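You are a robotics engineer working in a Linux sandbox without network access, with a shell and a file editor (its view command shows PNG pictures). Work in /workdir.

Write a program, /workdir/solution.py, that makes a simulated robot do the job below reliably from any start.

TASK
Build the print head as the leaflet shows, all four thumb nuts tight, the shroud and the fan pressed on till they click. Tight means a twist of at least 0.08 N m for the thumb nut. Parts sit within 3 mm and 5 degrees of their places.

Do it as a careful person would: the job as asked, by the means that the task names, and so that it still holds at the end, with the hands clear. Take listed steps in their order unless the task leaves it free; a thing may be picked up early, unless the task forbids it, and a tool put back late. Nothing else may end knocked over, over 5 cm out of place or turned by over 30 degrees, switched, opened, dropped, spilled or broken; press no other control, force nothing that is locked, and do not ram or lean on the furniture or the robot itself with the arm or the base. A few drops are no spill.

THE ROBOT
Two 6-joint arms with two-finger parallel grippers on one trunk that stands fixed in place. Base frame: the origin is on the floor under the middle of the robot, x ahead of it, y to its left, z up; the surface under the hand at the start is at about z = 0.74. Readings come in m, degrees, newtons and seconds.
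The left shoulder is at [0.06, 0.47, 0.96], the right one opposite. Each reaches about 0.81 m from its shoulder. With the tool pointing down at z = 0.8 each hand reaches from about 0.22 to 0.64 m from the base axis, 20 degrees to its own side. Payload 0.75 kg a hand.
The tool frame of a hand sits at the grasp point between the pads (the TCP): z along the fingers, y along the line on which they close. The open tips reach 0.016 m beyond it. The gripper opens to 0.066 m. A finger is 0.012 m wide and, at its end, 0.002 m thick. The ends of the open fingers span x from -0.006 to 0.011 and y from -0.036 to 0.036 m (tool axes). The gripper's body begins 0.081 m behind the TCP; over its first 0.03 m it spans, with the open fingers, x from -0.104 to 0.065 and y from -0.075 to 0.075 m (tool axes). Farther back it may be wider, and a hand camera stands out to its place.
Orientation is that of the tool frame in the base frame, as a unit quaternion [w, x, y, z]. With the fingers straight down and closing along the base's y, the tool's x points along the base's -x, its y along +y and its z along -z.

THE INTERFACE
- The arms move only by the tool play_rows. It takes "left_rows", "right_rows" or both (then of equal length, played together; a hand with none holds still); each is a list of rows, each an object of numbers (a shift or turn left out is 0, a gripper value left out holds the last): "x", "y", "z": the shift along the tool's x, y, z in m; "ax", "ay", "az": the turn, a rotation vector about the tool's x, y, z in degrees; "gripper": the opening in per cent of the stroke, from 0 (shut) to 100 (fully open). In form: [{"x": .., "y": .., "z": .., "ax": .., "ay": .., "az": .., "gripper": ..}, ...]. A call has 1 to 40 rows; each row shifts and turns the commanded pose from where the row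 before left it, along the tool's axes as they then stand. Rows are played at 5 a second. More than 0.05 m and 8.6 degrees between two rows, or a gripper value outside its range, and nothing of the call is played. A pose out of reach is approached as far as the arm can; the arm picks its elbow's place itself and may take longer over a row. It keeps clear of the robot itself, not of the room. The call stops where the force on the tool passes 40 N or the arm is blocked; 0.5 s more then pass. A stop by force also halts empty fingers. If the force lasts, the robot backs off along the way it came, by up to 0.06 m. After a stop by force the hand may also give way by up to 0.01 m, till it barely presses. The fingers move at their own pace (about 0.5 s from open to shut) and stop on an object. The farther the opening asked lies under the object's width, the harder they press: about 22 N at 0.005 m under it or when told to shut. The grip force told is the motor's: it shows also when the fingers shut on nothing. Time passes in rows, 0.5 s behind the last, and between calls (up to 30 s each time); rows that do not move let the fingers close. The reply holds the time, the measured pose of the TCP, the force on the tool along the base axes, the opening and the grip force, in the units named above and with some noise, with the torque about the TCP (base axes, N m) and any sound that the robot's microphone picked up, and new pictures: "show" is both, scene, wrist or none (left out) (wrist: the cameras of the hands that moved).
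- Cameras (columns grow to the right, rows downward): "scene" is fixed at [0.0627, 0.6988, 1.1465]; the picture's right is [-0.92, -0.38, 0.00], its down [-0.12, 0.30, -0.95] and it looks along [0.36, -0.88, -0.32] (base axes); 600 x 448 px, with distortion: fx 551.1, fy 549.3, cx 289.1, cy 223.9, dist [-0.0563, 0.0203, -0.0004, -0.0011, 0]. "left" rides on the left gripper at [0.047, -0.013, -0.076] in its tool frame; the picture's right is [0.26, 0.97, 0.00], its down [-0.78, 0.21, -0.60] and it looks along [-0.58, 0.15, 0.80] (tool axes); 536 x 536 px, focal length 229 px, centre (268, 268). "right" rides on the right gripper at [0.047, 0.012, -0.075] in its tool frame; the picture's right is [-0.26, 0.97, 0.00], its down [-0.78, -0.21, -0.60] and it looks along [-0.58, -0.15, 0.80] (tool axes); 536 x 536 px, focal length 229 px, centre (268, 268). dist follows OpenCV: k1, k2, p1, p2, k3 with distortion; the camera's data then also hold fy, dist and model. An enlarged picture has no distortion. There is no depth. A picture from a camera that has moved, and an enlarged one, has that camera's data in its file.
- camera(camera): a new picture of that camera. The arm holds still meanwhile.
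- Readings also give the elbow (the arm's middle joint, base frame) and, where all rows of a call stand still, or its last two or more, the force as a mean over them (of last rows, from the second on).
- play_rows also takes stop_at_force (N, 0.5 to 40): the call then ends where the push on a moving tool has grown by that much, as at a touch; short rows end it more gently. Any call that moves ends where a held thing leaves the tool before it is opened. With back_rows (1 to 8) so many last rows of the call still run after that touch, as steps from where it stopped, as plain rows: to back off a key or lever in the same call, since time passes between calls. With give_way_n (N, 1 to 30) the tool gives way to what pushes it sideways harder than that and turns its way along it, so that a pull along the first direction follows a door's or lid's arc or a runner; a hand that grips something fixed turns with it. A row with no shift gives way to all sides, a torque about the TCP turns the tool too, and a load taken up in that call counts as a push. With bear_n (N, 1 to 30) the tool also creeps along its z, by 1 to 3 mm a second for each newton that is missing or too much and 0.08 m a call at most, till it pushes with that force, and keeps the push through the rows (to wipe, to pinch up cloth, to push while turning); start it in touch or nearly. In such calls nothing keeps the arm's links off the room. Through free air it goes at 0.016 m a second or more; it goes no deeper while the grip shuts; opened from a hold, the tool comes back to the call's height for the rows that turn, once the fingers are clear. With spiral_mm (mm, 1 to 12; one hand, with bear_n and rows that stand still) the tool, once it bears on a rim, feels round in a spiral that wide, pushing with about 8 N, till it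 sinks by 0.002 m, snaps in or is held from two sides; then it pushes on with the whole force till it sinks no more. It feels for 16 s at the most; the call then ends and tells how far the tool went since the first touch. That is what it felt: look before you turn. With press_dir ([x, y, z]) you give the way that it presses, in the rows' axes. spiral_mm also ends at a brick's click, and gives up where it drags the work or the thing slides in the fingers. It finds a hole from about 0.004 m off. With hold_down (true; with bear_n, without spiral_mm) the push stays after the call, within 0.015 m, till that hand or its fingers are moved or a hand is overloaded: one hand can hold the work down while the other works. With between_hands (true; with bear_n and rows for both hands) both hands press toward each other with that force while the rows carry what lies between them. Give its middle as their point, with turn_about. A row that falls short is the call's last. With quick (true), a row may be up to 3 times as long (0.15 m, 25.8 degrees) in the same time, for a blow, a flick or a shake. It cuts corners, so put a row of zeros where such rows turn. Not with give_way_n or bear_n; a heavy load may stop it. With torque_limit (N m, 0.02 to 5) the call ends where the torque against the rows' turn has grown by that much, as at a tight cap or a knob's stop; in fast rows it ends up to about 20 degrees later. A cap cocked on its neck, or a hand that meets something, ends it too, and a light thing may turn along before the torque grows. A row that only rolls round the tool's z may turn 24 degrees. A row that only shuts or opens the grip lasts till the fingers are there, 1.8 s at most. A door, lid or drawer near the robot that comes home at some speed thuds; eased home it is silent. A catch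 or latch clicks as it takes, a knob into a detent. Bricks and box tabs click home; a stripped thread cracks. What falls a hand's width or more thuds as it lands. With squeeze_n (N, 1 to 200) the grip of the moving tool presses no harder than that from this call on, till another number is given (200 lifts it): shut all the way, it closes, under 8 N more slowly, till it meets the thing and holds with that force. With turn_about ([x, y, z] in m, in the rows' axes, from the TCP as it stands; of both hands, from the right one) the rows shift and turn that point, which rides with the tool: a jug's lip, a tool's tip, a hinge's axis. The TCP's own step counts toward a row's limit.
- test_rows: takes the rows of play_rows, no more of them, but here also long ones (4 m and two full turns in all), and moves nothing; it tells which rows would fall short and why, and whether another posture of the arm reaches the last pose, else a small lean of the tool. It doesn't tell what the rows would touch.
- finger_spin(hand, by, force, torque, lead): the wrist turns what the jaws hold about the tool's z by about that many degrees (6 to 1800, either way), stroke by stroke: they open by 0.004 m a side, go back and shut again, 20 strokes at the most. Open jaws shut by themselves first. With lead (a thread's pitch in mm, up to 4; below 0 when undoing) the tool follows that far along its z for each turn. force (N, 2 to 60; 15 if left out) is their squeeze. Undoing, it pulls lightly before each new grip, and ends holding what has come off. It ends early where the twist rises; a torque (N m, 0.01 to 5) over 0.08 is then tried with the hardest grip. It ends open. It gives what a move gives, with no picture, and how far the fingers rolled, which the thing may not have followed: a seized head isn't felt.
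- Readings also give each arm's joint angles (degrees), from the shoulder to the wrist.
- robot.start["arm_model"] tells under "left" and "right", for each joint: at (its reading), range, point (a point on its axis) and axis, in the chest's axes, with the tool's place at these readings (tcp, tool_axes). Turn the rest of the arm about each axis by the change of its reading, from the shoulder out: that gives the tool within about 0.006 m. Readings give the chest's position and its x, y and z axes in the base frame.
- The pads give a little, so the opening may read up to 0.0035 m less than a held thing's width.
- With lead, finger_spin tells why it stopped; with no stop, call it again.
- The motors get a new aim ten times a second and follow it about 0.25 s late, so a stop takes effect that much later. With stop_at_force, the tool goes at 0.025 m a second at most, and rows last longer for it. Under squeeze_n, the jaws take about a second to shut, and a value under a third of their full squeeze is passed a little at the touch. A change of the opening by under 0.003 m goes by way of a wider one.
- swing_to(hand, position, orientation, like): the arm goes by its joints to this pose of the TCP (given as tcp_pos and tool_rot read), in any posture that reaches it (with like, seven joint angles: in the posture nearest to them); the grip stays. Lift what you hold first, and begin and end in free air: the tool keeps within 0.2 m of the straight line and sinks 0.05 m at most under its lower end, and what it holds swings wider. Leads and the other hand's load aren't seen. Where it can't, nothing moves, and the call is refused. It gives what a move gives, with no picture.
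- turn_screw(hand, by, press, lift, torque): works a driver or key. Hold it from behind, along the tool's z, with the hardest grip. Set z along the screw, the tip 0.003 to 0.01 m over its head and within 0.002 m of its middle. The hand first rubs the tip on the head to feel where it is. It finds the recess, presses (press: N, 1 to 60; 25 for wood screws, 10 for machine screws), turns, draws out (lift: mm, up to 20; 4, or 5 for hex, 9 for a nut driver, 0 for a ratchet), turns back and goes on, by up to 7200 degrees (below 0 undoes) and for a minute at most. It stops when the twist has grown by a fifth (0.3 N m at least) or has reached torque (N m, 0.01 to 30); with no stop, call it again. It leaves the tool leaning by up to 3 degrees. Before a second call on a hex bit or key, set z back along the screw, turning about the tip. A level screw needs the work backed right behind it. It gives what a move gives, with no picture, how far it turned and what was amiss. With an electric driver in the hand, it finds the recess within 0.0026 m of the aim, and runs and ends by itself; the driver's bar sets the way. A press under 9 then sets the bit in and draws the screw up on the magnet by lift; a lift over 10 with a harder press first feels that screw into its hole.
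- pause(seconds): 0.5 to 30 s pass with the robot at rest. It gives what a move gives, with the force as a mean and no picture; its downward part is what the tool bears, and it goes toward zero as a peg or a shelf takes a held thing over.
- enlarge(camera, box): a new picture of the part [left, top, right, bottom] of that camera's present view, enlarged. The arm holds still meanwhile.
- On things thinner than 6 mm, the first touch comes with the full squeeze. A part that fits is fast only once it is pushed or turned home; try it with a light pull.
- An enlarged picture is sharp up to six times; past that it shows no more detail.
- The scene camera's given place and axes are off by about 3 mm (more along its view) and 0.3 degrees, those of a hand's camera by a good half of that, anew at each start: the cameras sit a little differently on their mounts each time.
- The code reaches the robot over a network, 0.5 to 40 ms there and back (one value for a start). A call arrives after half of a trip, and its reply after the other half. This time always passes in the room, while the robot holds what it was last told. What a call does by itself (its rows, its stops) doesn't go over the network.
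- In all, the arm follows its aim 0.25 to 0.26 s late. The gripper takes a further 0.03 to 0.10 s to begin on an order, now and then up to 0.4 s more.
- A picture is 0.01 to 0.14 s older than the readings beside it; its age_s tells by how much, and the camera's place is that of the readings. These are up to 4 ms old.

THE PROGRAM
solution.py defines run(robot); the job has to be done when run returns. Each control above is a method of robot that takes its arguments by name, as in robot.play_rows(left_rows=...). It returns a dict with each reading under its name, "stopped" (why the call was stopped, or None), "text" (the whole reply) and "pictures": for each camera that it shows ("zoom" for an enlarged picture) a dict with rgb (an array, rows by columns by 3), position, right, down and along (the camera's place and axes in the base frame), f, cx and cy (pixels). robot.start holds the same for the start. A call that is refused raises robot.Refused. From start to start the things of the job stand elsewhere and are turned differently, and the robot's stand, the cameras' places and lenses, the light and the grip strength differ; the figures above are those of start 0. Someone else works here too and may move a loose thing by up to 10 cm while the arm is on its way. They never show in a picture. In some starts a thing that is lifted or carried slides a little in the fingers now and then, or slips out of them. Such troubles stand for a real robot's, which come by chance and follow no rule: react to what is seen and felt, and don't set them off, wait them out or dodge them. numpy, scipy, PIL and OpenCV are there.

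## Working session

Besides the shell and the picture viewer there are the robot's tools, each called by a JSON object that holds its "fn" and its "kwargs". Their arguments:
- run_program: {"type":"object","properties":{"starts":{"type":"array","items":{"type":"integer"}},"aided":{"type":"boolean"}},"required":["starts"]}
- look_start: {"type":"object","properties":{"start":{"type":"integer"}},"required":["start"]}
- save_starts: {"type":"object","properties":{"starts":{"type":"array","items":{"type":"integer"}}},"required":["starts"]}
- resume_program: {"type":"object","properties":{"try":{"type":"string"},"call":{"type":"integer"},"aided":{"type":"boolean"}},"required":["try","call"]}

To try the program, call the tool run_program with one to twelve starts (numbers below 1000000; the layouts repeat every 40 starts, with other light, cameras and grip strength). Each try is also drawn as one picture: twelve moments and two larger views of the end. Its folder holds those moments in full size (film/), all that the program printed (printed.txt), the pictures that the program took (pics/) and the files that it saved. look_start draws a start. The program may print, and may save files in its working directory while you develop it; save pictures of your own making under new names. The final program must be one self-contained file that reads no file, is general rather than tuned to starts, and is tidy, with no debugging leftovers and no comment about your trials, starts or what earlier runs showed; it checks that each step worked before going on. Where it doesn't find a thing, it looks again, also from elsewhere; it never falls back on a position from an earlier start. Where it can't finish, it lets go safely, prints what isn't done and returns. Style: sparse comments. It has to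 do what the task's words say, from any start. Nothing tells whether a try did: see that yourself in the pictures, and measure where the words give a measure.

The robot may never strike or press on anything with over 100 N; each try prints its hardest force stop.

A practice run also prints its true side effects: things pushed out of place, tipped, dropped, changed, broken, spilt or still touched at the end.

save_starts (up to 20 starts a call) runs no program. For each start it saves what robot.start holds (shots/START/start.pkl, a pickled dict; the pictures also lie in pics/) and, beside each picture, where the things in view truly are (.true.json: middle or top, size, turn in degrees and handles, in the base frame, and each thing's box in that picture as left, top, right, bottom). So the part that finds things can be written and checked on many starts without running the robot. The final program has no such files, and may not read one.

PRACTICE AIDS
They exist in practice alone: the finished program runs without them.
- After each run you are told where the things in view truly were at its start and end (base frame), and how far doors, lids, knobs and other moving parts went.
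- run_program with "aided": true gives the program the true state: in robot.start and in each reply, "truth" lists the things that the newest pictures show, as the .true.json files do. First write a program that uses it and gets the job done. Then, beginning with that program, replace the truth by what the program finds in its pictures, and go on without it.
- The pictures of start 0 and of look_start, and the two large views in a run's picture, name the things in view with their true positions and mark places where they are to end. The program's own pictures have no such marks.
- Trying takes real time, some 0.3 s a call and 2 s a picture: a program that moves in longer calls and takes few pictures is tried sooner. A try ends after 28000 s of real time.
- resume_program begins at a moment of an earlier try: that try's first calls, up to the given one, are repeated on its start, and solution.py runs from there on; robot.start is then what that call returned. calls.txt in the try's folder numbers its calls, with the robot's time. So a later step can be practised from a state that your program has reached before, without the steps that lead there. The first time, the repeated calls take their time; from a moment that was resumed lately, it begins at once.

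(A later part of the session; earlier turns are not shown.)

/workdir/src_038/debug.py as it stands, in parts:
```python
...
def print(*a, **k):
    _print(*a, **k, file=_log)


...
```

{"fn": "run_program", "kwargs": {"starts": [63,64,65,67,68,89,95,85,86,87,90,94], "aided": true}}

```text
start 63: the program ran to its end; ended at 963 s after 835 calls; force stops 0; side effects: none; picture: runs/039_start63/film.png
truly, at the start (base frame, m): carriage plate middle [0.314, -0.097, 0.76], turned 110.0 degrees; round spacer middle [0.298, 0.146, 0.744], turned 58.0 degrees; carriage wheel middle [0.254, 0.198, 0.745], turned 40.0 degrees; round spacer middle [0.568, 0.288, 0.744], turned -104.0 degrees; carriage wheel middle [0.556, -0.098, 0.745], turned -28.0 degrees; hex spacer middle [0.188, 0.258, 0.744], turned 17.0 degrees; carriage wheel middle [0.232, -0.219, 0.745], turned -132.0 degrees; hex spacer middle [0.235, 0.279, 0.744], turned 89.0 degrees; carriage wheel middle [0.371, 0.257, 0.745], turned 162.0 degrees; hot end mount middle [0.302, 0.048, 0.753], turned -168.0 degrees; hot end middle [0.505, 0.046, 0.751], turned 12.0 degrees; thumb nut middle [0.426, -0.215, 0.745], turned 10.0 degrees; thumb nut middle [0.541, -0.037, 0.745], turned 140.0 degrees; thumb nut middle [0.22, -0.122, 0.745], turned 61.0 degrees; thumb nut middle [0.483, -0.233, 0.745], turned 81.0 degrees; fan shroud middle [0.372, -0.256, 0.755], turned -104.0 degrees
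truly, at the end (base frame, m): carriage plate middle [0.353, -0.092, 0.76], turned 8.0 degrees; round spacer middle [0.388, -0.056, 0.75], turned -143.0 degrees; carriage wheel middle [0.388, -0.056, 0.76], turned -115.0 degrees; round spacer middle [0.309, -0.068, 0.75], turned 98.0 degrees; carriage wheel middle [0.318, -0.127, 0.76], turned -156.0 degrees; hex spacer middle [0.397, -0.116, 0.75], turned -4.0 degrees; carriage wheel middle [0.309, -0.068, 0.76], turned -111.0 degrees; hex spacer middle [0.318, -0.127, 0.75], turned 144.0 degrees; carriage wheel middle [0.397, -0.116, 0.76], turned 126.0 degrees; hot end mount middle [0.353, -0.092, 0.778], turned 8.0 degrees; hot end middle [0.352, -0.09, 0.784], turned 8.0 degrees; thumb nut middle [0.309, -0.068, 0.779], turned 89.0 degrees; thumb nut middle [0.397, -0.116, 0.779], turned -41.0 degrees; thumb nut middle [0.317, -0.127, 0.779], turned 55.0 degrees; thumb nut middle [0.388, -0.057, 0.779], turned 177.0 degrees; fan shroud middle [0.353, -0.092, 0.789], turned 8.0 degrees

start 64: the program ran to its end; ended at 1049 s after 880 calls; force stops 0; side effects: none; picture: runs/039_start64/film.png
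truly, at the start (base frame, m): carriage plate middle [0.447, 0.166, 0.76], turned 80.0 degrees; round spacer middle [0.466, 0.025, 0.744], turned 108.0 degrees; carriage wheel middle [0.404, -0.136, 0.745], turned -20.0 degrees; round spacer middle [0.506, 0.353, 0.744], turned 62.0 degrees; carriage wheel middle [0.309, 0.087, 0.745], turned -106.0 degrees; hex spacer middle [0.365, 0.25, 0.744], turned 150.0 degrees; carriage wheel middle [0.497, -0.159, 0.745], turned -169.0 degrees; hex spacer middle [0.336, 0.291, 0.744], turned 76.0 degrees; carriage wheel middle [0.607, -0.061, 0.745], turned -6.0 degrees; hot end mount middle [0.598, 0.195, 0.753], turned 72.0 degrees; hot end middle [0.465, 0.287, 0.751], turned -75.0 degrees; thumb nut middle [0.452, -0.208, 0.745], turned -136.0 degrees; thumb nut middle [0.322, -0.037, 0.745], turned -90.0 degrees; thumb nut middle [0.367, 0.082, 0.745], turned -104.0 degrees; thumb nut middle [0.487, -0.09, 0.745], turned -147.0 degrees; fan shroud middle [0.562, 0.013, 0.755], turned 103.0 degrees
truly, at the end (base frame, m): carriage plate middle [0.451, 0.166, 0.76], turned 50.0 degrees; carriage wheel middle [0.454, 0.216, 0.76], turned 88.0 degrees; carriage wheel middle [0.403, 0.155, 0.76], turned -175.0 degrees; hex spacer middle [0.5, 0.177, 0.75], turned 177.0 degrees; carriage wheel middle [0.449, 0.116, 0.76], turned -146.0 degrees; carriage wheel middle [0.5, 0.177, 0.76], turned 79.0 degrees; hot end mount middle [0.451, 0.166, 0.778], turned 50.0 degrees; hot end middle [0.45, 0.167, 0.784], turned 50.0 degrees; thumb nut middle [0.449, 0.116, 0.779], turned 83.0 degrees; thumb nut middle [0.454, 0.216, 0.779], turned 80.0 degrees; thumb nut middle [0.403, 0.154, 0.779], turned 25.0 degrees; thumb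 nut middle [0.5, 0.177, 0.779], turned 64.0 degrees; fan shroud middle [0.451, 0.166, 0.789], turned -130.0 degrees; hot end fan middle [0.451, 0.166, 0.804], turned 50.0 degrees; blue lead middle [0.396, -0.37, 0.743]; black lead middle [0.396, -0.5, 0.743]

start 65: the program ran to its end; ended at 1064 s after 910 calls; force stops 0; side effects: none; picture: runs/039_start65/film.png
truly, at the start (base frame, m): carriage plate middle [0.449, 0.056, 0.76], turned -97.0 degrees; round spacer middle [0.333, -0.044, 0.744], turned 33.0 degrees; carriage wheel middle [0.614, -0.025, 0.745], turned -135.0 degrees; round spacer middle [0.372, 0.067, 0.744], turned -41.0 degrees; carriage wheel middle [0.569, -0.216, 0.745], turned 108.0 degrees; hex spacer middle [0.282, 0.102, 0.744], turned 38.0 degrees; carriage wheel middle [0.54, -0.266, 0.745], turned 52.0 degrees; hex spacer middle [0.322, 0.126, 0.744], turned -88.0 degrees; carriage wheel middle [0.559, 0.084, 0.745], turned 139.0 degrees; hot end mount middle [0.544, 0.199, 0.753], turned -104.0 degrees; hot end middle [0.385, 0.201, 0.751], turned 165.0 degrees; thumb nut middle [0.472, -0.03, 0.745], turned -177.0 degrees; thumb nut middle [0.416, -0.209, 0.745], turned -9.0 degrees; thumb nut middle [0.372, 0.112, 0.745], turned -1.0 degrees; thumb nut middle [0.599, -0.279, 0.745], turned 157.0 degrees; fan shroud middle [0.539, -0.12, 0.755], turned 127.0 degrees
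truly, at the end (base frame, m): carriage plate middle [0.326, 0.012, 0.76], turned 179.0 degrees; round spacer middle [0.286, -0.018, 0.75], turned -136.0 degrees; carriage wheel middle [0.287, 0.043, 0.76], turned -91.0 degrees; carriage wheel middle [0.286, -0.018, 0.76], turned 31.0 degrees; hex spacer middle [0.366, 0.041, 0.75], turned -137.0 degrees; carriage wheel middle [0.365, -0.019, 0.76], turned -13.0 degrees; hex spacer middle [0.287, 0.042, 0.75], turned 89.0 degrees; carriage wheel middle [0.367, 0.041, 0.76], turned 33.0 degrees; hot end mount middle [0.326, 0.012, 0.778], turned 179.0 degrees; hot end middle [0.326, 0.01, 0.784], turned 179.0 degrees; thumb nut middle [0.286, 0.042, 0.779], turned 8.0 degrees; thumb nut middle [0.285, -0.018, 0.779], turned 107.0 degrees; thumb nut middle [0.365, -0.019, 0.779], turned 70.0 degrees; thumb nut middle [0.366, 0.041, 0.779], turned -12.0 degrees; fan shroud middle [0.326, 0.012, 0.789], turned 179.0 degrees; hot end fan middle [0.326, 0.012, 0.804], turned -1.0 degrees

start 67: the program ran to its end; ended at 1033 s after 892 calls; force stops 0; side effects: none; picture: runs/039_start67/film.png
truly, at the start (base frame, m): carriage plate middle [0.478, 0.033, 0.76], turned -66.0 degrees; round spacer middle [0.583, 0.154, 0.744], turned 133.0 degrees; carriage wheel middle [0.45, -0.194, 0.745], turned -132.0 degrees; round spacer middle [0.302, -0.016, 0.744], turned 20.0 degrees; carriage wheel middle [0.613, -0.204, 0.745], turned 110.0 degrees; hex spacer middle [0.325, -0.071, 0.744], turned 127.0 degrees; carriage wheel middle [0.558, -0.369, 0.745], turned 64.0 degrees; hex spacer middle [0.474, 0.158, 0.744], turned 82.0 degrees; carriage wheel middle [0.657, -0.089, 0.745],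 turned 131.0 degrees; hot end mount middle [0.436, 0.258, 0.753], turned -116.0 degrees; hot end middle [0.314, 0.17, 0.751], turned 159.0 degrees; thumb nut middle [0.502, -0.325, 0.745], turned 81.0 degrees; thumb nut middle [0.319, -0.202, 0.745], turned 92.0 degrees; thumb nut middle [0.383, -0.009, 0.745], turned 156.0 degrees; thumb nut middle [0.332, -0.136, 0.745], turned -51.0 degrees; fan shroud middle [0.397, -0.098, 0.755], turned -68.0 degrees
truly, at the end (base frame, m): carriage plate middle [0.363, 0.015, 0.76], turned -112.0 degrees; carriage wheel middle [0.406, 0.041, 0.76], turned -123.0 degrees; round spacer middle [0.406, 0.041, 0.75], turned 2.0 degrees; carriage wheel middle [0.35, 0.063, 0.76], turned 136.0 degrees; hex spacer middle [0.32, -0.011, 0.75], turned -157.0 degrees; carriage wheel middle [0.375, -0.033, 0.76], turned -34.0 degrees; hex spacer middle [0.35, 0.063, 0.75], turned -64.0 degrees; carriage wheel middle [0.32, -0.011, 0.76], turned -112.0 degrees; hot end mount middle [0.363, 0.015, 0.778], turned -112.0 degrees; hot end middle [0.365, 0.014, 0.784], turned -112.0 degrees; thumb nut middle [0.32, -0.011, 0.779], turned -78.0 degrees; thumb nut middle [0.376, -0.034, 0.779], turned -124.0 degrees; thumb nut middle [0.35, 0.063, 0.779], turned -58.0 degrees; thumb nut middle [0.406, 0.041, 0.779], turned 3.0 degrees; fan shroud middle [0.363, 0.015, 0.789], turned -112.0 degrees; hot end fan middle [0.363, 0.015, 0.804], turned -112.0 degrees

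start 68: the program ran to its end; ended at 1007 s after 847 calls; force stops 0; side effects: none; picture: runs/039_start68/film.png
truly, at the start (base frame, m): carriage plate middle [0.529, 0.037, 0.76], turned -34.0 degrees; round spacer middle [0.43, 0.079, 0.744], turned -88.0 degrees; carriage wheel middle [0.296, 0.082, 0.745], turned -67.0 degrees; round spacer middle [0.331, 0.205, 0.744], turned 83.0 degrees; carriage wheel middle [0.287, 0.006, 0.745], turned -52.0 degrees; hex spacer middle [0.512, 0.271, 0.744], turned 100.0 degrees; carriage wheel middle [0.402, -0.138, 0.745], turned -175.0 degrees; hex spacer middle [0.386, 0.03, 0.744], turned 122.0 degrees; carriage wheel middle [0.234, 0.246, 0.745], turned 92.0 degrees; hot end mount middle [0.448, 0.189, 0.753], turned 160.0 degrees; hot end middle [0.323, 0.4, 0.751], turned -150.0 degrees; thumb nut middle [0.202, 0.093, 0.745], turned 106.0 degrees; thumb nut middle [0.264, -0.134, 0.745], turned -72.0 degrees; thumb nut middle [0.243, 0.104, 0.745], turned -135.0 degrees; thumb nut middle [0.442, -0.164, 0.745], turned 88.0 degrees; fan shroud middle [0.404, -0.065, 0.755], turned -3.0 degrees
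truly, at the end (base frame, m): carriage plate middle [0.313, -0.004, 0.76], turned -17.0 degrees; carriage wheel middle [0.266, -0.021, 0.76], turned -142.0 degrees; carriage wheel middle [0.36, 0.013, 0.76], turned -7.0 degrees; hex spacer middle [0.266, -0.021, 0.75], turned 44.0 degrees; carriage wheel middle [0.343, -0.044, 0.76], turned 119.0 degrees; hex spacer middle [0.343, -0.044, 0.75], turned 178.0 degrees; carriage wheel middle [0.283, 0.036, 0.76], turned -45.0 degrees; hot end mount middle [0.313, -0.004, 0.778], turned -16.0 degrees; hot end middle [0.313, -0.002, 0.784], turned -16.0 degrees; thumb nut middle [0.343, -0.044, 0.779], turned 30.0 degrees; thumb nut middle [0.283, 0.036, 0.779], turned 106.0 degrees; thumb nut middle [0.36, 0.013, 0.779], turned -21.0 degrees; thumb nut middle [0.266, -0.021, 0.779], turned -94.0 degrees; fan shroud middle [0.313, -0.004, 0.789], turned -17.0 degrees; hot end fan middle [0.313, -0.004, 0.804], turned 73.0 degrees; blue lead middle [0.296, -0.37, 0.743]

start 89: the program ran to its end; ended at 1132 s after 963 calls; force stops 0; side effects: none; picture: runs/039_start89/film.png
truly, at the start (base frame, m): carriage plate middle [0.519, 0.004, 0.76], turned -148.0 degrees; round spacer middle [0.349, 0.207, 0.744], turned 136.0 degrees; carriage wheel middle [0.654, -0.172, 0.745], turned 36.0 degrees; round spacer middle [0.433, 0.095, 0.744], turned 36.0 degrees; carriage wheel middle [0.466, -0.356, 0.745], turned -118.0 degrees; hex spacer middle [0.304, 0.198, 0.744], turned 74.0 degrees; carriage wheel middle [0.663, -0.239, 0.745], turned -6.0 degrees; hex spacer middle [0.528, 0.145, 0.744], turned 61.0 degrees; carriage wheel middle [0.621, -0.086, 0.745], turned 162.0 degrees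; hot end mount middle [0.605, 0.289, 0.753], turned 58.0 degrees; hot end middle [0.605, 0.143, 0.751], turned 97.0 degrees; thumb nut middle [0.352, 0.035, 0.745], turned 119.0 degrees; thumb nut middle [0.347, -0.17, 0.745], turned -110.0 degrees; thumb nut middle [0.517, -0.125, 0.745], turned -146.0 degrees; thumb nut middle [0.311, 0.085, 0.745], turned -31.0 degrees; fan shroud middle [0.513, -0.254, 0.755], turned -22.0 degrees
truly, at the end (base frame, m): carriage plate middle [0.454, 0.178, 0.76], turned 154.0 degrees; carriage wheel middle [0.503, 0.187, 0.76], turned 103.0 degrees; carriage wheel middle [0.477, 0.133, 0.76], turned -26.0 degrees; carriage wheel middle [0.405, 0.168, 0.76], turned -17.0 degrees; carriage wheel middle [0.431, 0.222, 0.76], turned 50.0 degrees; hot end mount middle [0.454, 0.178, 0.778], turned 154.0 degrees; hot end middle [0.453, 0.176, 0.784], turned 154.0 degrees; thumb nut middle [0.405, 0.168, 0.779], turned -128.0 degrees; thumb nut middle [0.503, 0.188, 0.779], turned 62.0 degrees; thumb nut middle [0.431, 0.222, 0.779], turned 28.0 degrees; thumb nut middle [0.477, 0.134, 0.779], turned 82.0 degrees; fan shroud middle [0.454, 0.178, 0.789], turned -26.0 degrees; hot end fan middle [0.454, 0.178, 0.804], turned 154.0 degrees; blue lead middle [0.396, -0.47, 0.743]; guide post middle [0.505, 0.429, 0.776], turned -90.0 degrees; blue plug middle [0.512, -0.445, 0.746], turned -90.0 degrees

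start 95: the program ran to its end; ended at 1581 s after 4109 calls; force stops 0; side effects: none; picture: runs/039_start95/film.png
truly, at the start (base frame, m): carriage plate middle [0.405, -0.06, 0.76], turned -90.0 degrees; round spacer middle [0.254, 0.184, 0.744], turned -167.0 degrees; carriage wheel middle [0.194, -0.051, 0.745], turned -176.0 degrees; round spacer middle [0.354, 0.186, 0.744], turned 92.0 degrees; carriage wheel middle [0.316, -0.247, 0.745], turned 149.0 degrees; hex spacer middle [0.527, -0.058, 0.744], turned -33.0 degrees; carriage wheel middle [0.329, 0.073, 0.745], turned -115.0 degrees; hex spacer middle [0.226, 0.032, 0.744], turned -28.0 degrees; carriage wheel middle [0.36, -0.407, 0.745], turned -134.0 degrees; hot end mount middle [0.448, 0.113, 0.753], turned 67.0 degrees; hot end middle [0.461, -0.171, 0.751], turned 123.0 degrees; thumb nut middle [0.353, -0.362, 0.745], turned 19.0 degrees; thumb nut middle [0.333, -0.203, 0.745], turned -119.0 degrees; thumb nut middle [0.567, -0.168, 0.745], turned 65.0 degrees; thumb nut middle [0.291, -0.312, 0.745], turned -101.0 degrees; fan shroud middle [0.476, -0.319, 0.755], turned 21.0 degrees
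truly, at the end (base frame, m): carriage plate middle [0.331, -0.008, 0.76], turned -91.0 degrees; round spacer middle [0.361, 0.031, 0.75], turned -109.0 degrees; carriage wheel middle [0.194, -0.051, 0.745], turned -176.0 degrees; round spacer middle [0.36, -0.049, 0.75], turned 76.0 degrees; carriage wheel middle [0.36, -0.049, 0.76], turned 42.0 degrees; hex spacer middle [0.3, -0.048, 0.75], turned -15.0 degrees; carriage wheel middle [0.361, 0.031, 0.76], turned 19.0 degrees; hex spacer middle [0.302, 0.032, 0.75], turned -75.0 degrees; carriage wheel middle [0.302, 0.032, 0.76], turned -2.0 degrees; hot end mount middle [0.448, 0.113, 0.753], turned 67.0 degrees; hot end middle [0.414, -0.189, 0.751], turned 122.0 degrees; thumb nut middle [0.353, -0.362, 0.745], turned 19.0 degrees; thumb nut middle [0.333, -0.203, 0.745], turned -119.0 degrees; thumb nut middle [0.567, -0.168, 0.745], turned 65.0 degrees; thumb nut middle [0.291, -0.312, 0.745], turned -101.0 degrees; fan shroud middle [0.476, -0.319, 0.755], turned 21.0 degrees

start 85: the program ran to its end; ended at 1028 s after 887 calls; force stops 0; side effects: none; picture: runs/039_start85/film.png
truly, at the start (base frame, m): carriage plate middle [0.456, -0.006, 0.76], turned -90.0 degrees; round spacer middle [0.273, 0.013, 0.744], turned -120.0 degrees; carriage wheel middle [0.462, -0.232, 0.745], turned 89.0 degrees; round spacer middle [0.553, 0.092, 0.744], turned 62.0 degrees; carriage wheel middle [0.356, -0.127, 0.745], turned -111.0 degrees; hex spacer middle [0.531, 0.041, 0.744], turned 51.0 degrees; carriage wheel middle [0.437, -0.142, 0.745], turned 63.0 degrees; hex spacer middle [0.292, 0.245, 0.744], turned 126.0 degrees; carriage wheel middle [0.634, 0.059, 0.745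], turned -95.0 degrees; hot end mount middle [0.441, 0.182, 0.753], turned -11.0 degrees; hot end middle [0.596, -0.018, 0.751], turned 57.0 degrees; thumb nut middle [0.451, -0.093, 0.745], turned -162.0 degrees; thumb nut middle [0.501, -0.098, 0.745], turned -3.0 degrees; thumb nut middle [0.365, -0.06, 0.745], turned -23.0 degrees; thumb nut middle [0.588, 0.058, 0.745], turned 7.0 degrees; fan shroud middle [0.541, -0.196, 0.755], turned 159.0 degrees
truly, at the end (base frame, m): carriage plate middle [0.319, 0.011, 0.76], turned 176.0 degrees; carriage wheel middle [0.357, -0.021, 0.76], turned 28.0 degrees; carriage wheel middle [0.277, -0.016, 0.76], turned 49.0 degrees; carriage wheel middle [0.361, 0.038, 0.76], turned -4.0 degrees; hex spacer middle [0.361, 0.038, 0.75], turned -82.0 degrees; carriage wheel middle [0.281, 0.044, 0.76], turned 79.0 degrees; hot end mount middle [0.319, 0.011, 0.778], turned 176.0 degrees; hot end middle [0.319, 0.008, 0.784], turned 176.0 degrees; thumb nut middle [0.277, -0.016, 0.779], turned -60.0 degrees; thumb nut middle [0.361, 0.038, 0.779], turned 123.0 degrees; thumb nut middle [0.357, -0.022, 0.779], turned -43.0 degrees; thumb nut middle [0.281, 0.044, 0.779], turned -17.0 degrees; fan shroud middle [0.319, 0.011, 0.789], turned 176.0 degrees; hot end fan middle [0.319, 0.011, 0.804], turned 87.0 degrees; blue lead middle [0.346, -0.47, 0.743]; blue plug middle [0.462, -0.445, 0.746], turned -90.0 degrees

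start 86: the program ran to its end; ended at 449 s after 381 calls; force stops 1, the hardest at 45 N; side effects: none; picture: runs/039_start86/film.png
truly, at the start (base frame, m): carriage plate middle [0.434, 0.085, 0.76], turned 92.0 degrees; round spacer middle [0.284, -0.11, 0.744], turned 69.0 degrees; carriage wheel middle [0.274, -0.022, 0.745], turned -108.0 degrees; round spacer middle [0.445, -0.039, 0.744], turned 158.0 degrees; carriage wheel middle [0.432, -0.395, 0.745], turned -7.0 degrees; hex spacer middle [0.624, 0.079, 0.744], turned -134.0 degrees; carriage wheel middle [0.562, -0.141, 0.745], turned -141.0 degrees; hex spacer middle [0.384, 0.311, 0.744], turned 51.0 degrees; carriage wheel middle [0.313, -0.216, 0.745], turned 116.0 degrees; hot end mount middle [0.537, 0.228, 0.753], turned 179.0 degrees; hot end middle [0.347, 0.248, 0.751], turned -5.0 degrees; thumb nut middle [0.565, -0.328, 0.745], turned -49.0 degrees; thumb nut middle [0.358, 0.029, 0.745], turned 33.0 degrees; thumb nut middle [0.413, -0.268, 0.745], turned -86.0 degrees; thumb nut middle [0.482, -0.093, 0.745], turned 161.0 degrees; fan shroud middle [0.473, -0.235, 0.755], turned -151.0 degrees
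truly, at the end (base frame, m): carriage plate middle [0.354, 0.002, 0.76], turned 89.0 degrees; round spacer middle [0.323, -0.037, 0.75], turned 174.0 degrees; carriage wheel middle [0.274, -0.022, 0.745], turned -108.0 degrees; round spacer middle [0.325, 0.043, 0.75], turned -144.0 degrees; carriage wheel middle [0.432, -0.395, 0.745], turned -7.0 degrees; hex spacer middle [0.624, 0.079, 0.744], turned -134.0 degrees; carriage wheel middle [0.562, -0.141, 0.745], turned -141.0 degrees; hex spacer middle [0.385, 0.311, 0.744], turned 52.0 degrees; carriage wheel middle [0.313, -0.216, 0.745], turned 116.0 degrees; hot end mount middle [0.537, 0.228, 0.753], turned 179.0 degrees; hot end middle [0.347, 0.248, 0.751], turned -5.0 degrees; thumb nut middle [0.565, -0.328, 0.745], turned -49.0 degrees; thumb nut middle [0.269, -0.157, 0.745], turned 33.0 degrees; thumb nut middle [0.413, -0.268, 0.745], turned -86.0 degrees; fan shroud middle [0.473, -0.235, 0.755], turned -151.0 degrees; hot end fan middle [0.565, 0.007, 0.745], turned 59.0 degrees

start 87: the program ran to its end; ended at 974 s after 825 calls; force stops 0; side effects: none; picture: runs/039_start87/film.png
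truly, at the start (base frame, m): carriage plate middle [0.405, -0.001, 0.76], turned 151.0 degrees; round spacer middle [0.378, 0.213, 0.744], turned -54.0 degrees; carriage wheel middle [0.336, -0.364, 0.745], turned -21.0 degrees; round spacer middle [0.512, 0.041, 0.744], turned -106.0 degrees; carriage wheel middle [0.245, 0.02, 0.745], turned -17.0 degrees; hex spacer middle [0.304, -0.027, 0.744], turned -30.0 degrees; carriage wheel middle [0.368, -0.225, 0.745], turned 30.0 degrees; hex spacer middle [0.356, 0.13, 0.744], turned 71.0 degrees; carriage wheel middle [0.407, -0.116, 0.745], turned 55.0 degrees; hot end mount middle [0.543, 0.227, 0.753], turned -87.0 degrees; hot end middle [0.309, 0.209, 0.751], turned -147.0 degrees; thumb nut middle [0.544, 0.002, 0.745], turned -142.0 degrees; thumb nut middle [0.577, -0.197, 0.745], turned 14.0 degrees; thumb nut middle [0.267, -0.155, 0.745], turned -108.0 degrees; thumb nut middle [0.565, 0.043, 0.745], turned 104.0 degrees; fan shroud middle [0.477, -0.117, 0.755], turned 8.0 degrees
truly, at the end (base frame, m): carriage plate middle [0.376, -0.004, 0.76], turned 83.0 degrees; round spacer middle [0.342, -0.041, 0.75], turned -152.0 degrees; carriage wheel middle [0.342, -0.041, 0.76], turned -133.0 degrees; round spacer middle [0.351, 0.039, 0.75], turned 142.0 degrees; carriage wheel middle [0.401, -0.048, 0.76], turned -44.0 degrees; hex spacer middle [0.411, 0.032, 0.75], turned -96.0 degrees; carriage wheel middle [0.351, 0.039, 0.76], turned 52.0 degrees; carriage wheel middle [0.411, 0.032, 0.76], turned 32.0 degrees; hot end mount middle [0.376, -0.005, 0.778], turned 83.0 degrees; hot end middle [0.375, -0.005, 0.784], turned 83.0 degrees; thumb nut middle [0.411, 0.032, 0.779], turned 43.0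 degrees; thumb nut middle [0.351, 0.039, 0.779], turned 168.0 degrees; thumb nut middle [0.342, -0.041, 0.779], turned -45.0 degrees; thumb nut middle [0.401, -0.048, 0.779], turned -118.0 degrees; fan shroud middle [0.376, -0.005, 0.789], turned -97.0 degrees; hot end fan middle [0.376, -0.005, 0.804], turned -7.0 degrees

start 90: the program ran to its end; ended at 988 s after 913 calls; force stops 0; side effects: none; picture: runs/039_start90/film.png
truly, at the start (base frame, m): carriage plate middle [0.453, -0.077, 0.76], turned -79.0 degrees; round spacer middle [0.456, 0.227, 0.744], turned 90.0 degrees; carriage wheel middle [0.322, -0.282, 0.745], turned -159.0 degrees; round spacer middle [0.306, 0.067, 0.744], turned -141.0 degrees; carriage wheel middle [0.465, -0.321, 0.745], turned -40.0 degrees; hex spacer middle [0.381, 0.121, 0.744], turned 104.0 degrees; carriage wheel middle [0.336, -0.35, 0.745], turned -56.0 degrees; hex spacer middle [0.407, 0.253, 0.744], turned -168.0 degrees; carriage wheel middle [0.548, -0.035, 0.745], turned 101.0 degrees; hot end mount middle [0.486, 0.126, 0.753], turned 130.0 degrees; hot end middle [0.336, -0.157, 0.751], turned 136.0 degrees; thumb nut middle [0.436, -0.241, 0.745], turned -171.0 degrees; thumb nut middle [0.254, 0.012, 0.745], turned -157.0 degrees; thumb nut middle [0.367, -0.446, 0.745], turned -66.0 degrees; thumb nut middle [0.413, -0.201, 0.745], turned -98.0 degrees; fan shroud middle [0.553, -0.13, 0.755], turned -103.0 degrees
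truly, at the end (base frame, m): carriage plate middle [0.331, -0.028, 0.76], turned -153.0 degrees; carriage wheel middle [0.353, 0.017, 0.76], turned -73.0 degrees; round spacer middle [0.309, -0.073, 0.75], turned 67.0 degrees; carriage wheel middle [0.309, -0.073, 0.76], turned -179.0 degrees; hex spacer middle [0.281, -0.019, 0.75], turned -48.0 degrees; carriage wheel middle [0.38, -0.036, 0.76], turned -88.0 degrees; carriage wheel middle [0.281, -0.019, 0.76], turned 72.0 degrees; hot end mount middle [0.331, -0.028, 0.778], turned -153.0 degrees; hot end middle [0.332, -0.029, 0.784], turned -153.0 degrees; thumb nut middle [0.353, 0.017, 0.779], turned 1.0 degrees; thumb nut middle [0.38, -0.036, 0.779], turned -41.0 degrees; thumb nut middle [0.309, -0.073, 0.779], turned 117.0 degrees; thumb nut middle [0.282, -0.02, 0.779], turned 69.0 degrees; fan shroud middle [0.331, -0.028, 0.789], turned 27.0 degrees; hot end fan middle [0.331, -0.028, 0.804], turned -153.0 degrees; guide post middle [0.455, 0.379, 0.776], turned -90.0 degrees

start 94: the program ran to its end; ended at 1081 s after 919 calls; force stops 0; side effects: none; picture: runs/039_start94/film.png
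truly, at the start (base frame, m): carriage plate middle [0.506, 0.054, 0.76], turned 118.0 degrees; round spacer middle [0.576, 0.175, 0.744], turned -35.0 degrees; carriage wheel middle [0.472, -0.094, 0.745], turned 30.0 degrees; round spacer middle [0.381, 0.219, 0.744], turned 2.0 degrees; carriage wheel middle [0.337, 0.183, 0.745], turned -147.0 degrees; hex spacer middle [0.266, 0.287, 0.744], turned 8.0 degrees; carriage wheel middle [0.407, 0.096, 0.745], turned 106.0 degrees; hex spacer middle [0.267, 0.34, 0.744], turned -3.0 degrees; carriage wheel middle [0.319, 0.135, 0.745], turned 152.0 degrees; hot end mount middle [0.547, 0.329, 0.753], turned -139.0 degrees; hot end middle [0.404, 0.366, 0.751], turned -173.0 degrees; thumb nut middle [0.623, 0.02, 0.745], turned 144.0 degrees; thumb nut middle [0.322, -0.076, 0.745], turned -29.0 degrees; thumb nut middle [0.275, 0.169, 0.745], turned -118.0 degrees; thumb nut middle [0.527, 0.158, 0.745], turned 13.0 degrees; fan shroud middle [0.619, -0.153, 0.755], turned 13.0 degrees
truly, at the end (base frame, m): carriage plate middle [0.341, 0.023, 0.76], turned 28.0 degrees; round spacer middle [0.362, 0.069, 0.75], turned 93.0 degrees; carriage wheel middle [0.391, 0.016, 0.76], turned -17.0 degrees; round spacer middle [0.292, 0.031, 0.75], turned -135.0 degrees; carriage wheel middle [0.292, 0.031, 0.76], turned 73.0 degrees; carriage wheel middle [0.32, -0.022, 0.76], turned 28.0 degrees; hex spacer middle [0.391, 0.016, 0.75], turned -2.0 degrees; carriage wheel middle [0.362, 0.069, 0.76], turned 3.0 degrees; hot end mount middle [0.341, 0.023, 0.778], turned 28.0 degrees; hot end middle [0.34, 0.025, 0.784], turned 28.0 degrees; thumb nut middle [0.391, 0.016, 0.779], turned -96.0 degrees; thumb nut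 middle [0.32, -0.022, 0.779], turned 71.0 degrees; thumb nut middle [0.292, 0.031, 0.779], turned -28.0 degrees; thumb nut middle [0.362, 0.069, 0.779], turned 90.0 degrees; fan shroud middle [0.341, 0.023, 0.789], turned 28.0 degrees; hot end fan middle [0.341, 0.023, 0.804], turned 118.0 degrees
```

```bash
cd /workdir; for s in 63 64 65 67 68 89 95 85 86 87 90 94; do echo "=== $s"; grep -E 'Trying|Stopped|built|All parts|HEARD|While|STOP.*force|== shoved|forget|pull' runs/039_start$s/log.txt | cut -c1-200 | uniq -c | head -24; done
```

```text
=== 63
      1 Trying again: the shroud is not where it was.
      1   HEARD 799 snap
      1   HEARD 828 snap
      1 The print head is built.
=== 64
      2 Trying again: the hotend slipped out.
      1   HEARD 816 snap
      1   HEARD 866 snap
      1 The print head is built.
=== 65
      1   HEARD 874 snap
      1   HEARD 903 snap
      1 The print head is built.
=== 67
      1     pull 0.68639463660519 False
      1   HEARD 835 snap
      1   HEARD 875 snap
      1 The print head is built.
=== 68
      1   HEARD 807 snap
      1   HEARD 834 snap
      1 The print head is built.
=== 89
      1     pull 0.7048503911983024 False
      1     pull 0.5947030169885914 False
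      1     pull 0.6534743385580689 False
      1     pull 0.7366972480840366 False
      1   HEARD 914 snap
      1   HEARD 956 snap
      1 The print head is built.
=== 95
      8 Trying again: there is no wheel within reach.
      1 Stopped: too many setbacks. Not fitted: wheel, mount, nut, nut, nut, nut, hotend, shroud, fan.
=== 85
      1   HEARD 842 snap
      1   HEARD 879 snap
      1 The print head is built.
=== 86
      7 Trying again: the fingers missed the nut.
      1   STOP left stopped in row 3 (left hand): the force on the tool passed its limit at 45 N (the readings are from after the stop); the commanded pose is now the measured one
      8 Trying again: the fingers missed the hex.
      1 Stopped: too many setbacks. Not fitted: hex, hex, wheel, wheel, wheel, wheel, mount, nut, nut, nut, nut, hotend, shroud, fan.
=== 87
      1   HEARD 791 snap
      1   HEARD 810 snap
      1 The print head is built.
=== 90
      1 Trying again: the wheel is not where it was.
      1     pull 0.779543975987817 False
      1   HEARD 876 snap
      1   HEARD 902 snap
      1 The print head is built.
=== 94
      1 Trying again: the fingers missed the nut.
      1   HEARD 869 snap
      1   HEARD 904 snap
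      1 The print head is built.
```

```bash
cd /workdir; grep -n -E '^==|Trying|closed|STOP|fingers|TRUE' runs/039_start86/log.txt | cut -c1-170 | head -90
```

```text
1:fingers left [np.float64(0.5), np.float64(0.47)] [[-0.3, 0.4, -5.4], [-0.6, 0.6, -4.9]]
159:fingers right [np.float64(0.86), np.float64(0.91)] [[0.0, 0.2, -0.6], [0.1, 0.2, -0.7]]
184:== site [0.35 0.  ] ['nut']
185:== pick nut [357.51  29.52] left tilt 0 0 width 0.019399999999999997 clock 52
197:    TRUE nut [0.358, 0.029, 0.745] yaw 33.0 tilt 0 [0.74, 0.75] mine [357.8  29.8 740. ]
198:    closed 0.0373 [-1.19  2.11 -5.22  0.5   0.22 -0.16]
199:Trying again: the fingers missed the nut.
201:== site [0.35 0.  ] ['nut']
202:== pick nut [357.52  29.92] left tilt 0 0 width 0.019399999999999997 clock 78
212:    TRUE nut [0.358, 0.029, 0.745] yaw 33.0 tilt 0 [0.74, 0.75] mine [357.5  29.9 740. ]
213:    closed 0.0374 [-0.42  2.41 -5.32  0.53  0.2  -0.03]
214:Trying again: the fingers missed the nut.
216:== site [0.35 0.  ] ['nut']
217:== pick nut [357.31  29.92] left tilt 0 0 width 0.019399999999999997 clock 98
227:    TRUE nut [0.358, 0.029, 0.745] yaw 33.0 tilt 0 [0.74, 0.75] mine [357.6  29.6 740. ]
228:    closed 0.0369 [-1.34  2.29 -5.07  0.58  0.31  0.23]
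229:Trying again: the fingers missed the nut.
231:== site [0.35 0.  ] ['nut']
232:== pick nut [357.63  29.78] left tilt 0 0 width 0.019399999999999997 clock 115
242:    TRUE nut [0.358, 0.029, 0.745] yaw 33.0 tilt 0 [0.74, 0.75] mine [357.6  29.3 740. ]
243:    closed 0.0365 [-0.98  2.36 -5.39  0.63  0.15 -0.1 ]
244:Trying again: the fingers missed the nut.
246:== site [0.35 0.  ] ['nut']
247:== pick nut [357.69  29.36] left tilt 0 0 width 0.019399999999999997 clock 136
257:    TRUE nut [0.358, 0.029, 0.745] yaw 33.0 tilt 0 [0.74, 0.75] mine [357.8  29.4 740. ]
258:    closed 0.0369 [-1.95  2.41 -5.58  0.48  0.46  0.22]
259:Trying again: the fingers missed the nut.
261:== site [0.35 0.  ] ['nut']
262:== pick nut [357.55  29.53] left tilt 0 0 width 0.019399999999999997 clock 158
272:    TRUE nut [0.358, 0.029, 0.745] yaw 33.0 tilt 0 [0.74, 0.75] mine [357.7  29.3 740. ]
273:    closed 0.0365 [-1.97  3.65 -5.34  0.9   0.42  0.04]
274:Trying again: the fingers missed the nut.
276:== site [0.35 0.  ] ['nut']
277:== pick nut [357.62  29.52] left tilt 0 0 width 0.019399999999999997 clock 181
287:    TRUE nut [0.358, 0.029, 0.745] yaw 33.0 tilt 0 [0.74, 0.75] mine [357.8  29.5 740. ]
288:    closed 0.0371 [-2.46  4.32 -5.64  1.06  0.72  0.05]
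289:Trying again: the fingers missed the nut.
291:== site [0.35 0.  ] ['nut']
292:== pick nut [357.6   29.47] right tilt 10 0 width 0.019399999999999997 clock 205
303:    TRUE nut [0.359, 0.029, 0.747] yaw 33.0 tilt 0 [0.742, 0.752] mine [357.5  29.3 740. ]
304:    closed 0.0178 [-1.15 -1.67 -2.77 -0.69  0.22  0.12]
310:    TRUE nut [0.269, -0.157, 0.745] yaw 33.0 tilt 0 [0.74, 0.75] mine [ 266.8 -157.   740. ]
311:== site [0.35 0.  ] []
312:== pick plate [434.5   85.03] left tilt 0 0 width 0.005 clock 233
318:    TRUE plate [0.436, 0.085, 0.76] yaw 90.0 tilt 0 [0.74, 0.78] mine [434.7  85.  740. ]
319:    closed 0.004 [-0.18  0.98 -1.18  0.25  0.1  -0.08]
325:    TRUE plate [0.354, 0.001, 0.76] yaw 90.0 tilt 0 [0.74, 0.78] mine [352.3   2.2 740. ]
326:== pick round [ 281.9  -109.75] right tilt 0 0 width 0.012 clock 255
332:    TRUE round [0.285, -0.11, 0.744] yaw 70.0 tilt 0 [0.74, 0.749] mine [ 281.6 -109.7  740. ]
333:    closed 0.0108 [-0.7   0.46  0.28 -0.1   0.   -0.  ]
351:    TRUE round [0.323, -0.037, 0.75] yaw 175.0 tilt 0 [0.746, 0.755] mine [321.5 -37.  746. ]
352:    TRUE plate [0.354, 0.002, 0.76] yaw 89.0 tilt 0 [0.74, 0.78] mine [352.3   2.5 740. ]
353:== pick round [443.6  -38.18] right tilt 10 0 width 0.012 clock 283
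361:    TRUE round [0.444, -0.038, 0.745] yaw 158.0 tilt 0 [0.74, 0.749] mine [443.5 -38.4 740. ]
362:    closed 0.0106 [ 1.19 -0.28  0.77 -0.07  0.06  0.01]
378:    TRUE round [0.325, 0.043, 0.75] yaw -144.0 tilt 0 [0.746, 0.755] mine [323.4  43.4 746. ]
379:    TRUE plate [0.354, 0.002, 0.76] yaw 89.0 tilt 0 [0.74, 0.78] mine [352.4   2.6 740. ]
380:== pick hex [383.41 312.81] left tilt 10 0 width 0.012 clock 308
386:  STOP left stopped in row 3 (left hand): the force on the tool passed its limit at 45 N (the readings are from after the stop); the commanded pose is now the measure
391:    TRUE hex [0.384, 0.311, 0.744] yaw 51.0 tilt 0 [0.74, 0.749] mine [383.7 312.9 740. ]
392:    closed 0.0302 [-5.33  3.14 -6.82  0.59  1.22  0.45]
393:Trying again: the fingers missed the hex.
395:== pick hex [383.56 313.01] left tilt 10 0 width 0.012 clock 325
405:    TRUE hex [0.384, 0.311, 0.744] yaw 51.0 tilt 0 [0.74, 0.749] mine [383.9 312.5 740. ]
406:    closed 0.0313 [-5.85  1.07 -6.83  0.54  1.22 -0.5 ]
407:Trying again: the fingers missed the hex.
409:== pick hex [383.21 312.89] left tilt 10 0 width 0.012 clock 341
419:    TRUE hex [0.384, 0.311, 0.744] yaw 51.0 tilt 0 [0.74, 0.749] mine [383.6 312.8 740. ]
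420:    closed 0.0331 [-2.6   1.13 -6.83  0.17  0.64  0.3 ]
421:Trying again: the fingers missed the hex.
423:== pick hex [383.22 312.95] left tilt 10 0 width 0.012 clock 358
433:    TRUE hex [0.384, 0.311, 0.744] yaw 51.0 tilt 0 [0.74, 0.749] mine [383.8 312.4 740. ]
434:    closed 0.0326 [-2.3   1.79 -6.77  0.52  0.65 -0.24]
435:Trying again: the fingers missed the hex.
437:== pick hex [384.26 312.11] left tilt 10 0 width 0.012 clock 377
447:    TRUE hex [0.385, 0.311, 0.744] yaw 52.0 tilt 0 [0.74, 0.749] mine [384.2 312.1 740. ]
448:    closed 0.0315 [-2.81  0.93 -6.87  0.43  0.73  0.43]
449:Trying again: the fingers missed the hex.
451:== pick hex [383.88 312.77] left tilt 10 0 width 0.012 clock 398
461:    TRUE hex [0.385, 0.311, 0.744] yaw 52.0 tilt 0 [0.74, 0.749] mine [384.2 311.9 740. ]
462:    closed 0.0311 [-3.57  2.57 -6.75  0.31  0.84 -0.42]
463:Trying again: the fingers missed the hex.
465:== pick hex [384.05 312.24] left tilt 10 0 width 0.012 clock 419
475:    TRUE hex [0.385, 0.311, 0.744] yaw 52.0 tilt 0 [0.74, 0.749] mine [384.7 312.1 740. ]
476:    closed 0.0313 [-3.09  2.24 -7.21  0.35  0.88 -0.33]
477:Trying again: the fingers missed the hex.
479:== pick hex [384.75 312.61] left tilt 10 0 width 0.012 clock 433
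489:    TRUE hex [0.385, 0.311, 0.744] yaw 52.0 tilt 0 [0.74, 0.749] mine [384.7 312.  740. ]
490:    closed 0.0319 [-3.9   1.05 -7.08  0.6   0.83  0.03]
491:Trying again: the fingers missed the hex.
```

```bash
cd /workdir; grep -n -E '^==|Trying|found|forget' runs/039_start95/log.txt | cut -c1-170 | head -50; grep -E 'spot pic +\[ *(19[0-9]|20[0-9])\. +-(4[0-9]|5[0-9])' -A1 runs/039_start95/log.txt | cut -c1-150 | head -20
```

```text
5:  found mount [456.84 101.92] 67 0.63 1.00
10:  found fan [ 290.34 -119.84] 95 0.90 1.00
17:  found wheel [336.26  66.17] -0 0.87 1.00
28:  found round [259.64 175.91] 0 0.63 1.00
31:  found round [359.09 178.71] 0 0.69 1.00
34:  found hex [234.14  24.98] 31 0.74 1.00
205:  found hex [529.65 -65.82] 29 0.79 1.00
243:  found plate [403.85 -64.68] -90 0.78 1.00
246:  found hotend [ 458.4  -177.26] 122 0.71 0.94
249:  found nut [ 330.29 -207.49] 0 0.92 1.00
269:  found wheel [ 312.58 -251.75] -0 0.87 1.00
272:  found nut [ 286.8  -316.74] -0 0.93 1.00
275:  found nut [ 348.88 -367.14] 0 0.94 1.00
278:  found wheel [ 356.34 -412.62] -0 0.92 1.00
283:  found nut [ 564.68 -174.71] 0 0.96 1.00
291:  found shroud [ 470.9  -325.22] 20 0.77 1.00
1139:== site [ 0.33 -0.01] []
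1140:== pick plate [403.49 -63.97] right tilt 0 0 width 0.005 clock 252
1154:== pick round [255.92 183.58] left tilt 0 0 width 0.012 clock 273
1189:== pick round [355.92 183.14] left tilt 10 0 width 0.012 clock 308
1216:== pick hex [225.21  31.71] right tilt 10 0 width 0.012 clock 330
1247:== pick hex [526.05 -64.07] right tilt 20 0 width 0.012 clock 362
1279:== pick wheel [328.96  70.87] left tilt 0 0 width 0.024 clock 390
1308:== pick wheel [ 310.36 -250.64] right tilt 0 0 width 0.024 clock 419
1335:== pick wheel [ 352.68 -411.28] right tilt 0 0 width 0.024 clock 445
1367:Trying again: there is no wheel within reach.
2117:Trying again: there is no wheel within reach.
2955:Trying again: there is no wheel within reach.
3837:Trying again: there is no wheel within reach.
4647:Trying again: there is no wheel within reach.
5519:Trying again: there is no wheel within reach.
6325:Trying again: there is no wheel within reach.
7219:Trying again: there is no wheel within reach.
   spot pic  [202. -58.] ['wheel']
   pic 8 (call 12, 4 s) wheel 0.80/102 c0.50 s11 +0/0
--
   spot pic  [194. -50.] ['wheel']
   pic 154 (call 169, 51 s) wheel 0.57/58 c0.50 s0 +0/0
--
   spot pic  [192. -50.] ['wheel']
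   pic 167 (call 186, 70 s) wheel 0.80/102 c0.50 s0 +0/0
--
   spot pic  [192. -50.] ['wheel']
   pic 286 (call 322, 129 s) wheel 0.76/102 c0.44 s1 +0/0
--
   spot pic  [194. -54.] ['wheel']
   pic 291 (call 328, 131 s) wheel 0.70/93 c0.43 s0 +0/0
--
   spot pic  [196. -48.] ['wheel']
   pic 301 (call 339, 134 s) wheel 0.83/77 c0.50 s0 +0/0
--
   spot pic  [194. -48.] ['wheel']
   pic 360 (call 408, 168 s) wheel 0.84/96 c0.56 s0 +0/0
```

```bash
cd /workdir; grep -h '^fingers' runs/03[5-9]*/log.txt | sed 's/np.float64//g' | sort -t'(' -k2 | head -14; ls runs/039_start86/pics | head -12; python3 - <<'EOF'
import cv2,numpy as np,glob
fs=sorted(glob.glob('/workdir/runs/039_start86/pics/*zoom*.*g'))[:2]
print(fs)
ims=[cv2.resize(cv2.imread(f),(536,536)) for f in fs]
ims+=[cv2.imread('/workdir/runs/039_start95/r%03d.jpg'%n) for n in (167,)]
cv2.imwrite('/workdir/view/a.png',np.hstack(ims))
EOF
```

```text
fingers left [0.67, 0.79] [[0.9, 0.5, 1.6], [0.9, 0.5, 1.7]]
fingers left [0.67, 0.79] [[0.9, 0.5, 1.7], [0.9, 0.5, 1.7]]
fingers left [0.72, 0.7] [[-1.0, 0.5, 1.1], [-1.0, 0.4, 1.1]]
fingers left [0.73, 0.79] [[-1.7, 1.4, 0.9], [-1.7, 1.4, 1.0]]
fingers left [0.73, 0.79] [[-1.7, 1.4, 0.9], [-1.8, 1.4, 1.0]]
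fingers left [0.73, 0.82] [[1.4, 0.2, -0.8], [1.5, 0.2, -0.6]]
fingers left [0.74, 0.81] [[-4.8, 0.5, 2.2], [-4.9, 0.6, 2.3]]
fingers left [0.8, 0.78] [[-0.2, -1.0, -4.0], [-0.2, -1.0, -4.0]]
fingers left [0.81, 0.92] [[-0.5, 0.5, -0.5], [-0.5, 0.5, -0.6]]
fingers left [0.82, 0.91] [[2.3, -0.5, -1.8], [2.3, -0.5, -1.8]]
fingers left [0.83, 0.95] [[-0.6, 1.9, -0.2], [-0.6, 1.9, -0.2]]
fingers left [0.84, 0.89] [[-1.0, -0.1, 2.8], [-1.0, -0.1, 2.8]]
fingers left [0.84, 0.89] [[-1.1, 0.6, -1.6], [-1.1, 0.6, -1.5]]
fingers left [0.84, 0.9] [[-1.9, -1.4, 2.6], [-1.9, -1.4, 2.6]]
000_left.json
000_left.png
000_right.json
000_right.png
000_scene.json
000_scene.png
001_zoom.json
001_zoom.png
004_zoom.json
004_zoom.png
005_left.json
005_left.png
['/workdir/runs/039_start86/pics/001_zoom.png', '/workdir/runs/039_start86/pics/004_zoom.png']
```

View /workdir/view/a.png

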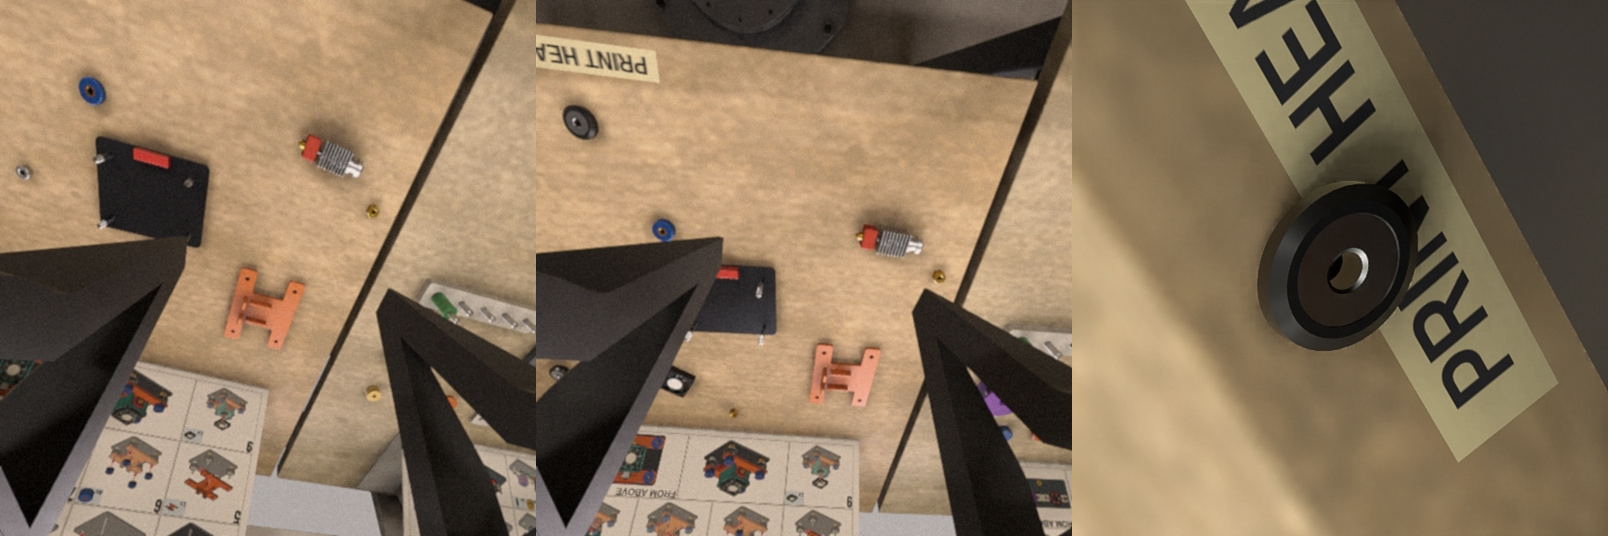

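```bash
cd /workdir; cat runs/039_start86/pics/001_zoom.json | head -c 900; echo; cat runs/039_start86/pics/000_left.json | head -c 600; echo; grep -h '^fingers' runs/03[5-9]*/log.txt | sed 's/np.float64//g' | python3 -c "
import sys,re,numpy as np
a=np.array([[float(x) for x in re.findall(r'-?\d+\.\d*',l)] for l in sys.stdin]); print(len(a)); print(np.percentile(a,[0,2,10,50,90,98,100],axis=0).round(2)); print(a[:,2:5].std(0))"; head -8 runs/039_start86/calls.txt
```

```text
{"position": [0.3219, 0.1885, 1.0983], "right": [-0.257, 0.9663, 0.0109], "down": [0.7809, 0.2009, 0.5914], "along": [0.5693, 0.1604, -0.8063], "f": 325.1, "cx": 281.5, "cy": 331.8, "age_s": 0.015}
{"position": [0.3218, 0.1886, 1.0983], "right": [-0.2572, 0.9663, 0.0109], "down": [0.7809, 0.2011, 0.5914], "along": [0.5693, 0.1606, -0.8063], "f": 229.2, "cx": 268.0, "cy": 268.0, "age_s": 0.042}
95
[[ 0.5   0.47 -4.8  -3.3  -5.4  -4.9  -3.3  -4.9 ]
 [ 0.67  0.72 -3.92 -2.1  -4.34 -3.94 -2.1  -4.34]
 [ 0.74  0.8  -2.2  -1.3  -1.9  -2.2  -1.3  -1.9 ]
 [ 0.89  0.89 -0.6   0.1   0.9  -0.6   0.1   0.8 ]
 [ 0.94  0.96  1.5   1.46  2.66  1.5   1.46  2.72]
 [ 0.96  0.96  2.54  2.02  3.71  2.62  2.11  3.71]
 [ 0.97  0.97  3.2   2.2   3.8   3.2   2.2   3.9 ]]
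[1.66695303 1.09443518 1.98916623]
1 0.0 s enlarge
2 2.2 s play_rows
3 3.8 s play_rows
4 3.8 s enlarge
5 4.0 s camera
6 4.1 s enlarge
7 4.5 s enlarge
8 4.7 s enlarge
```

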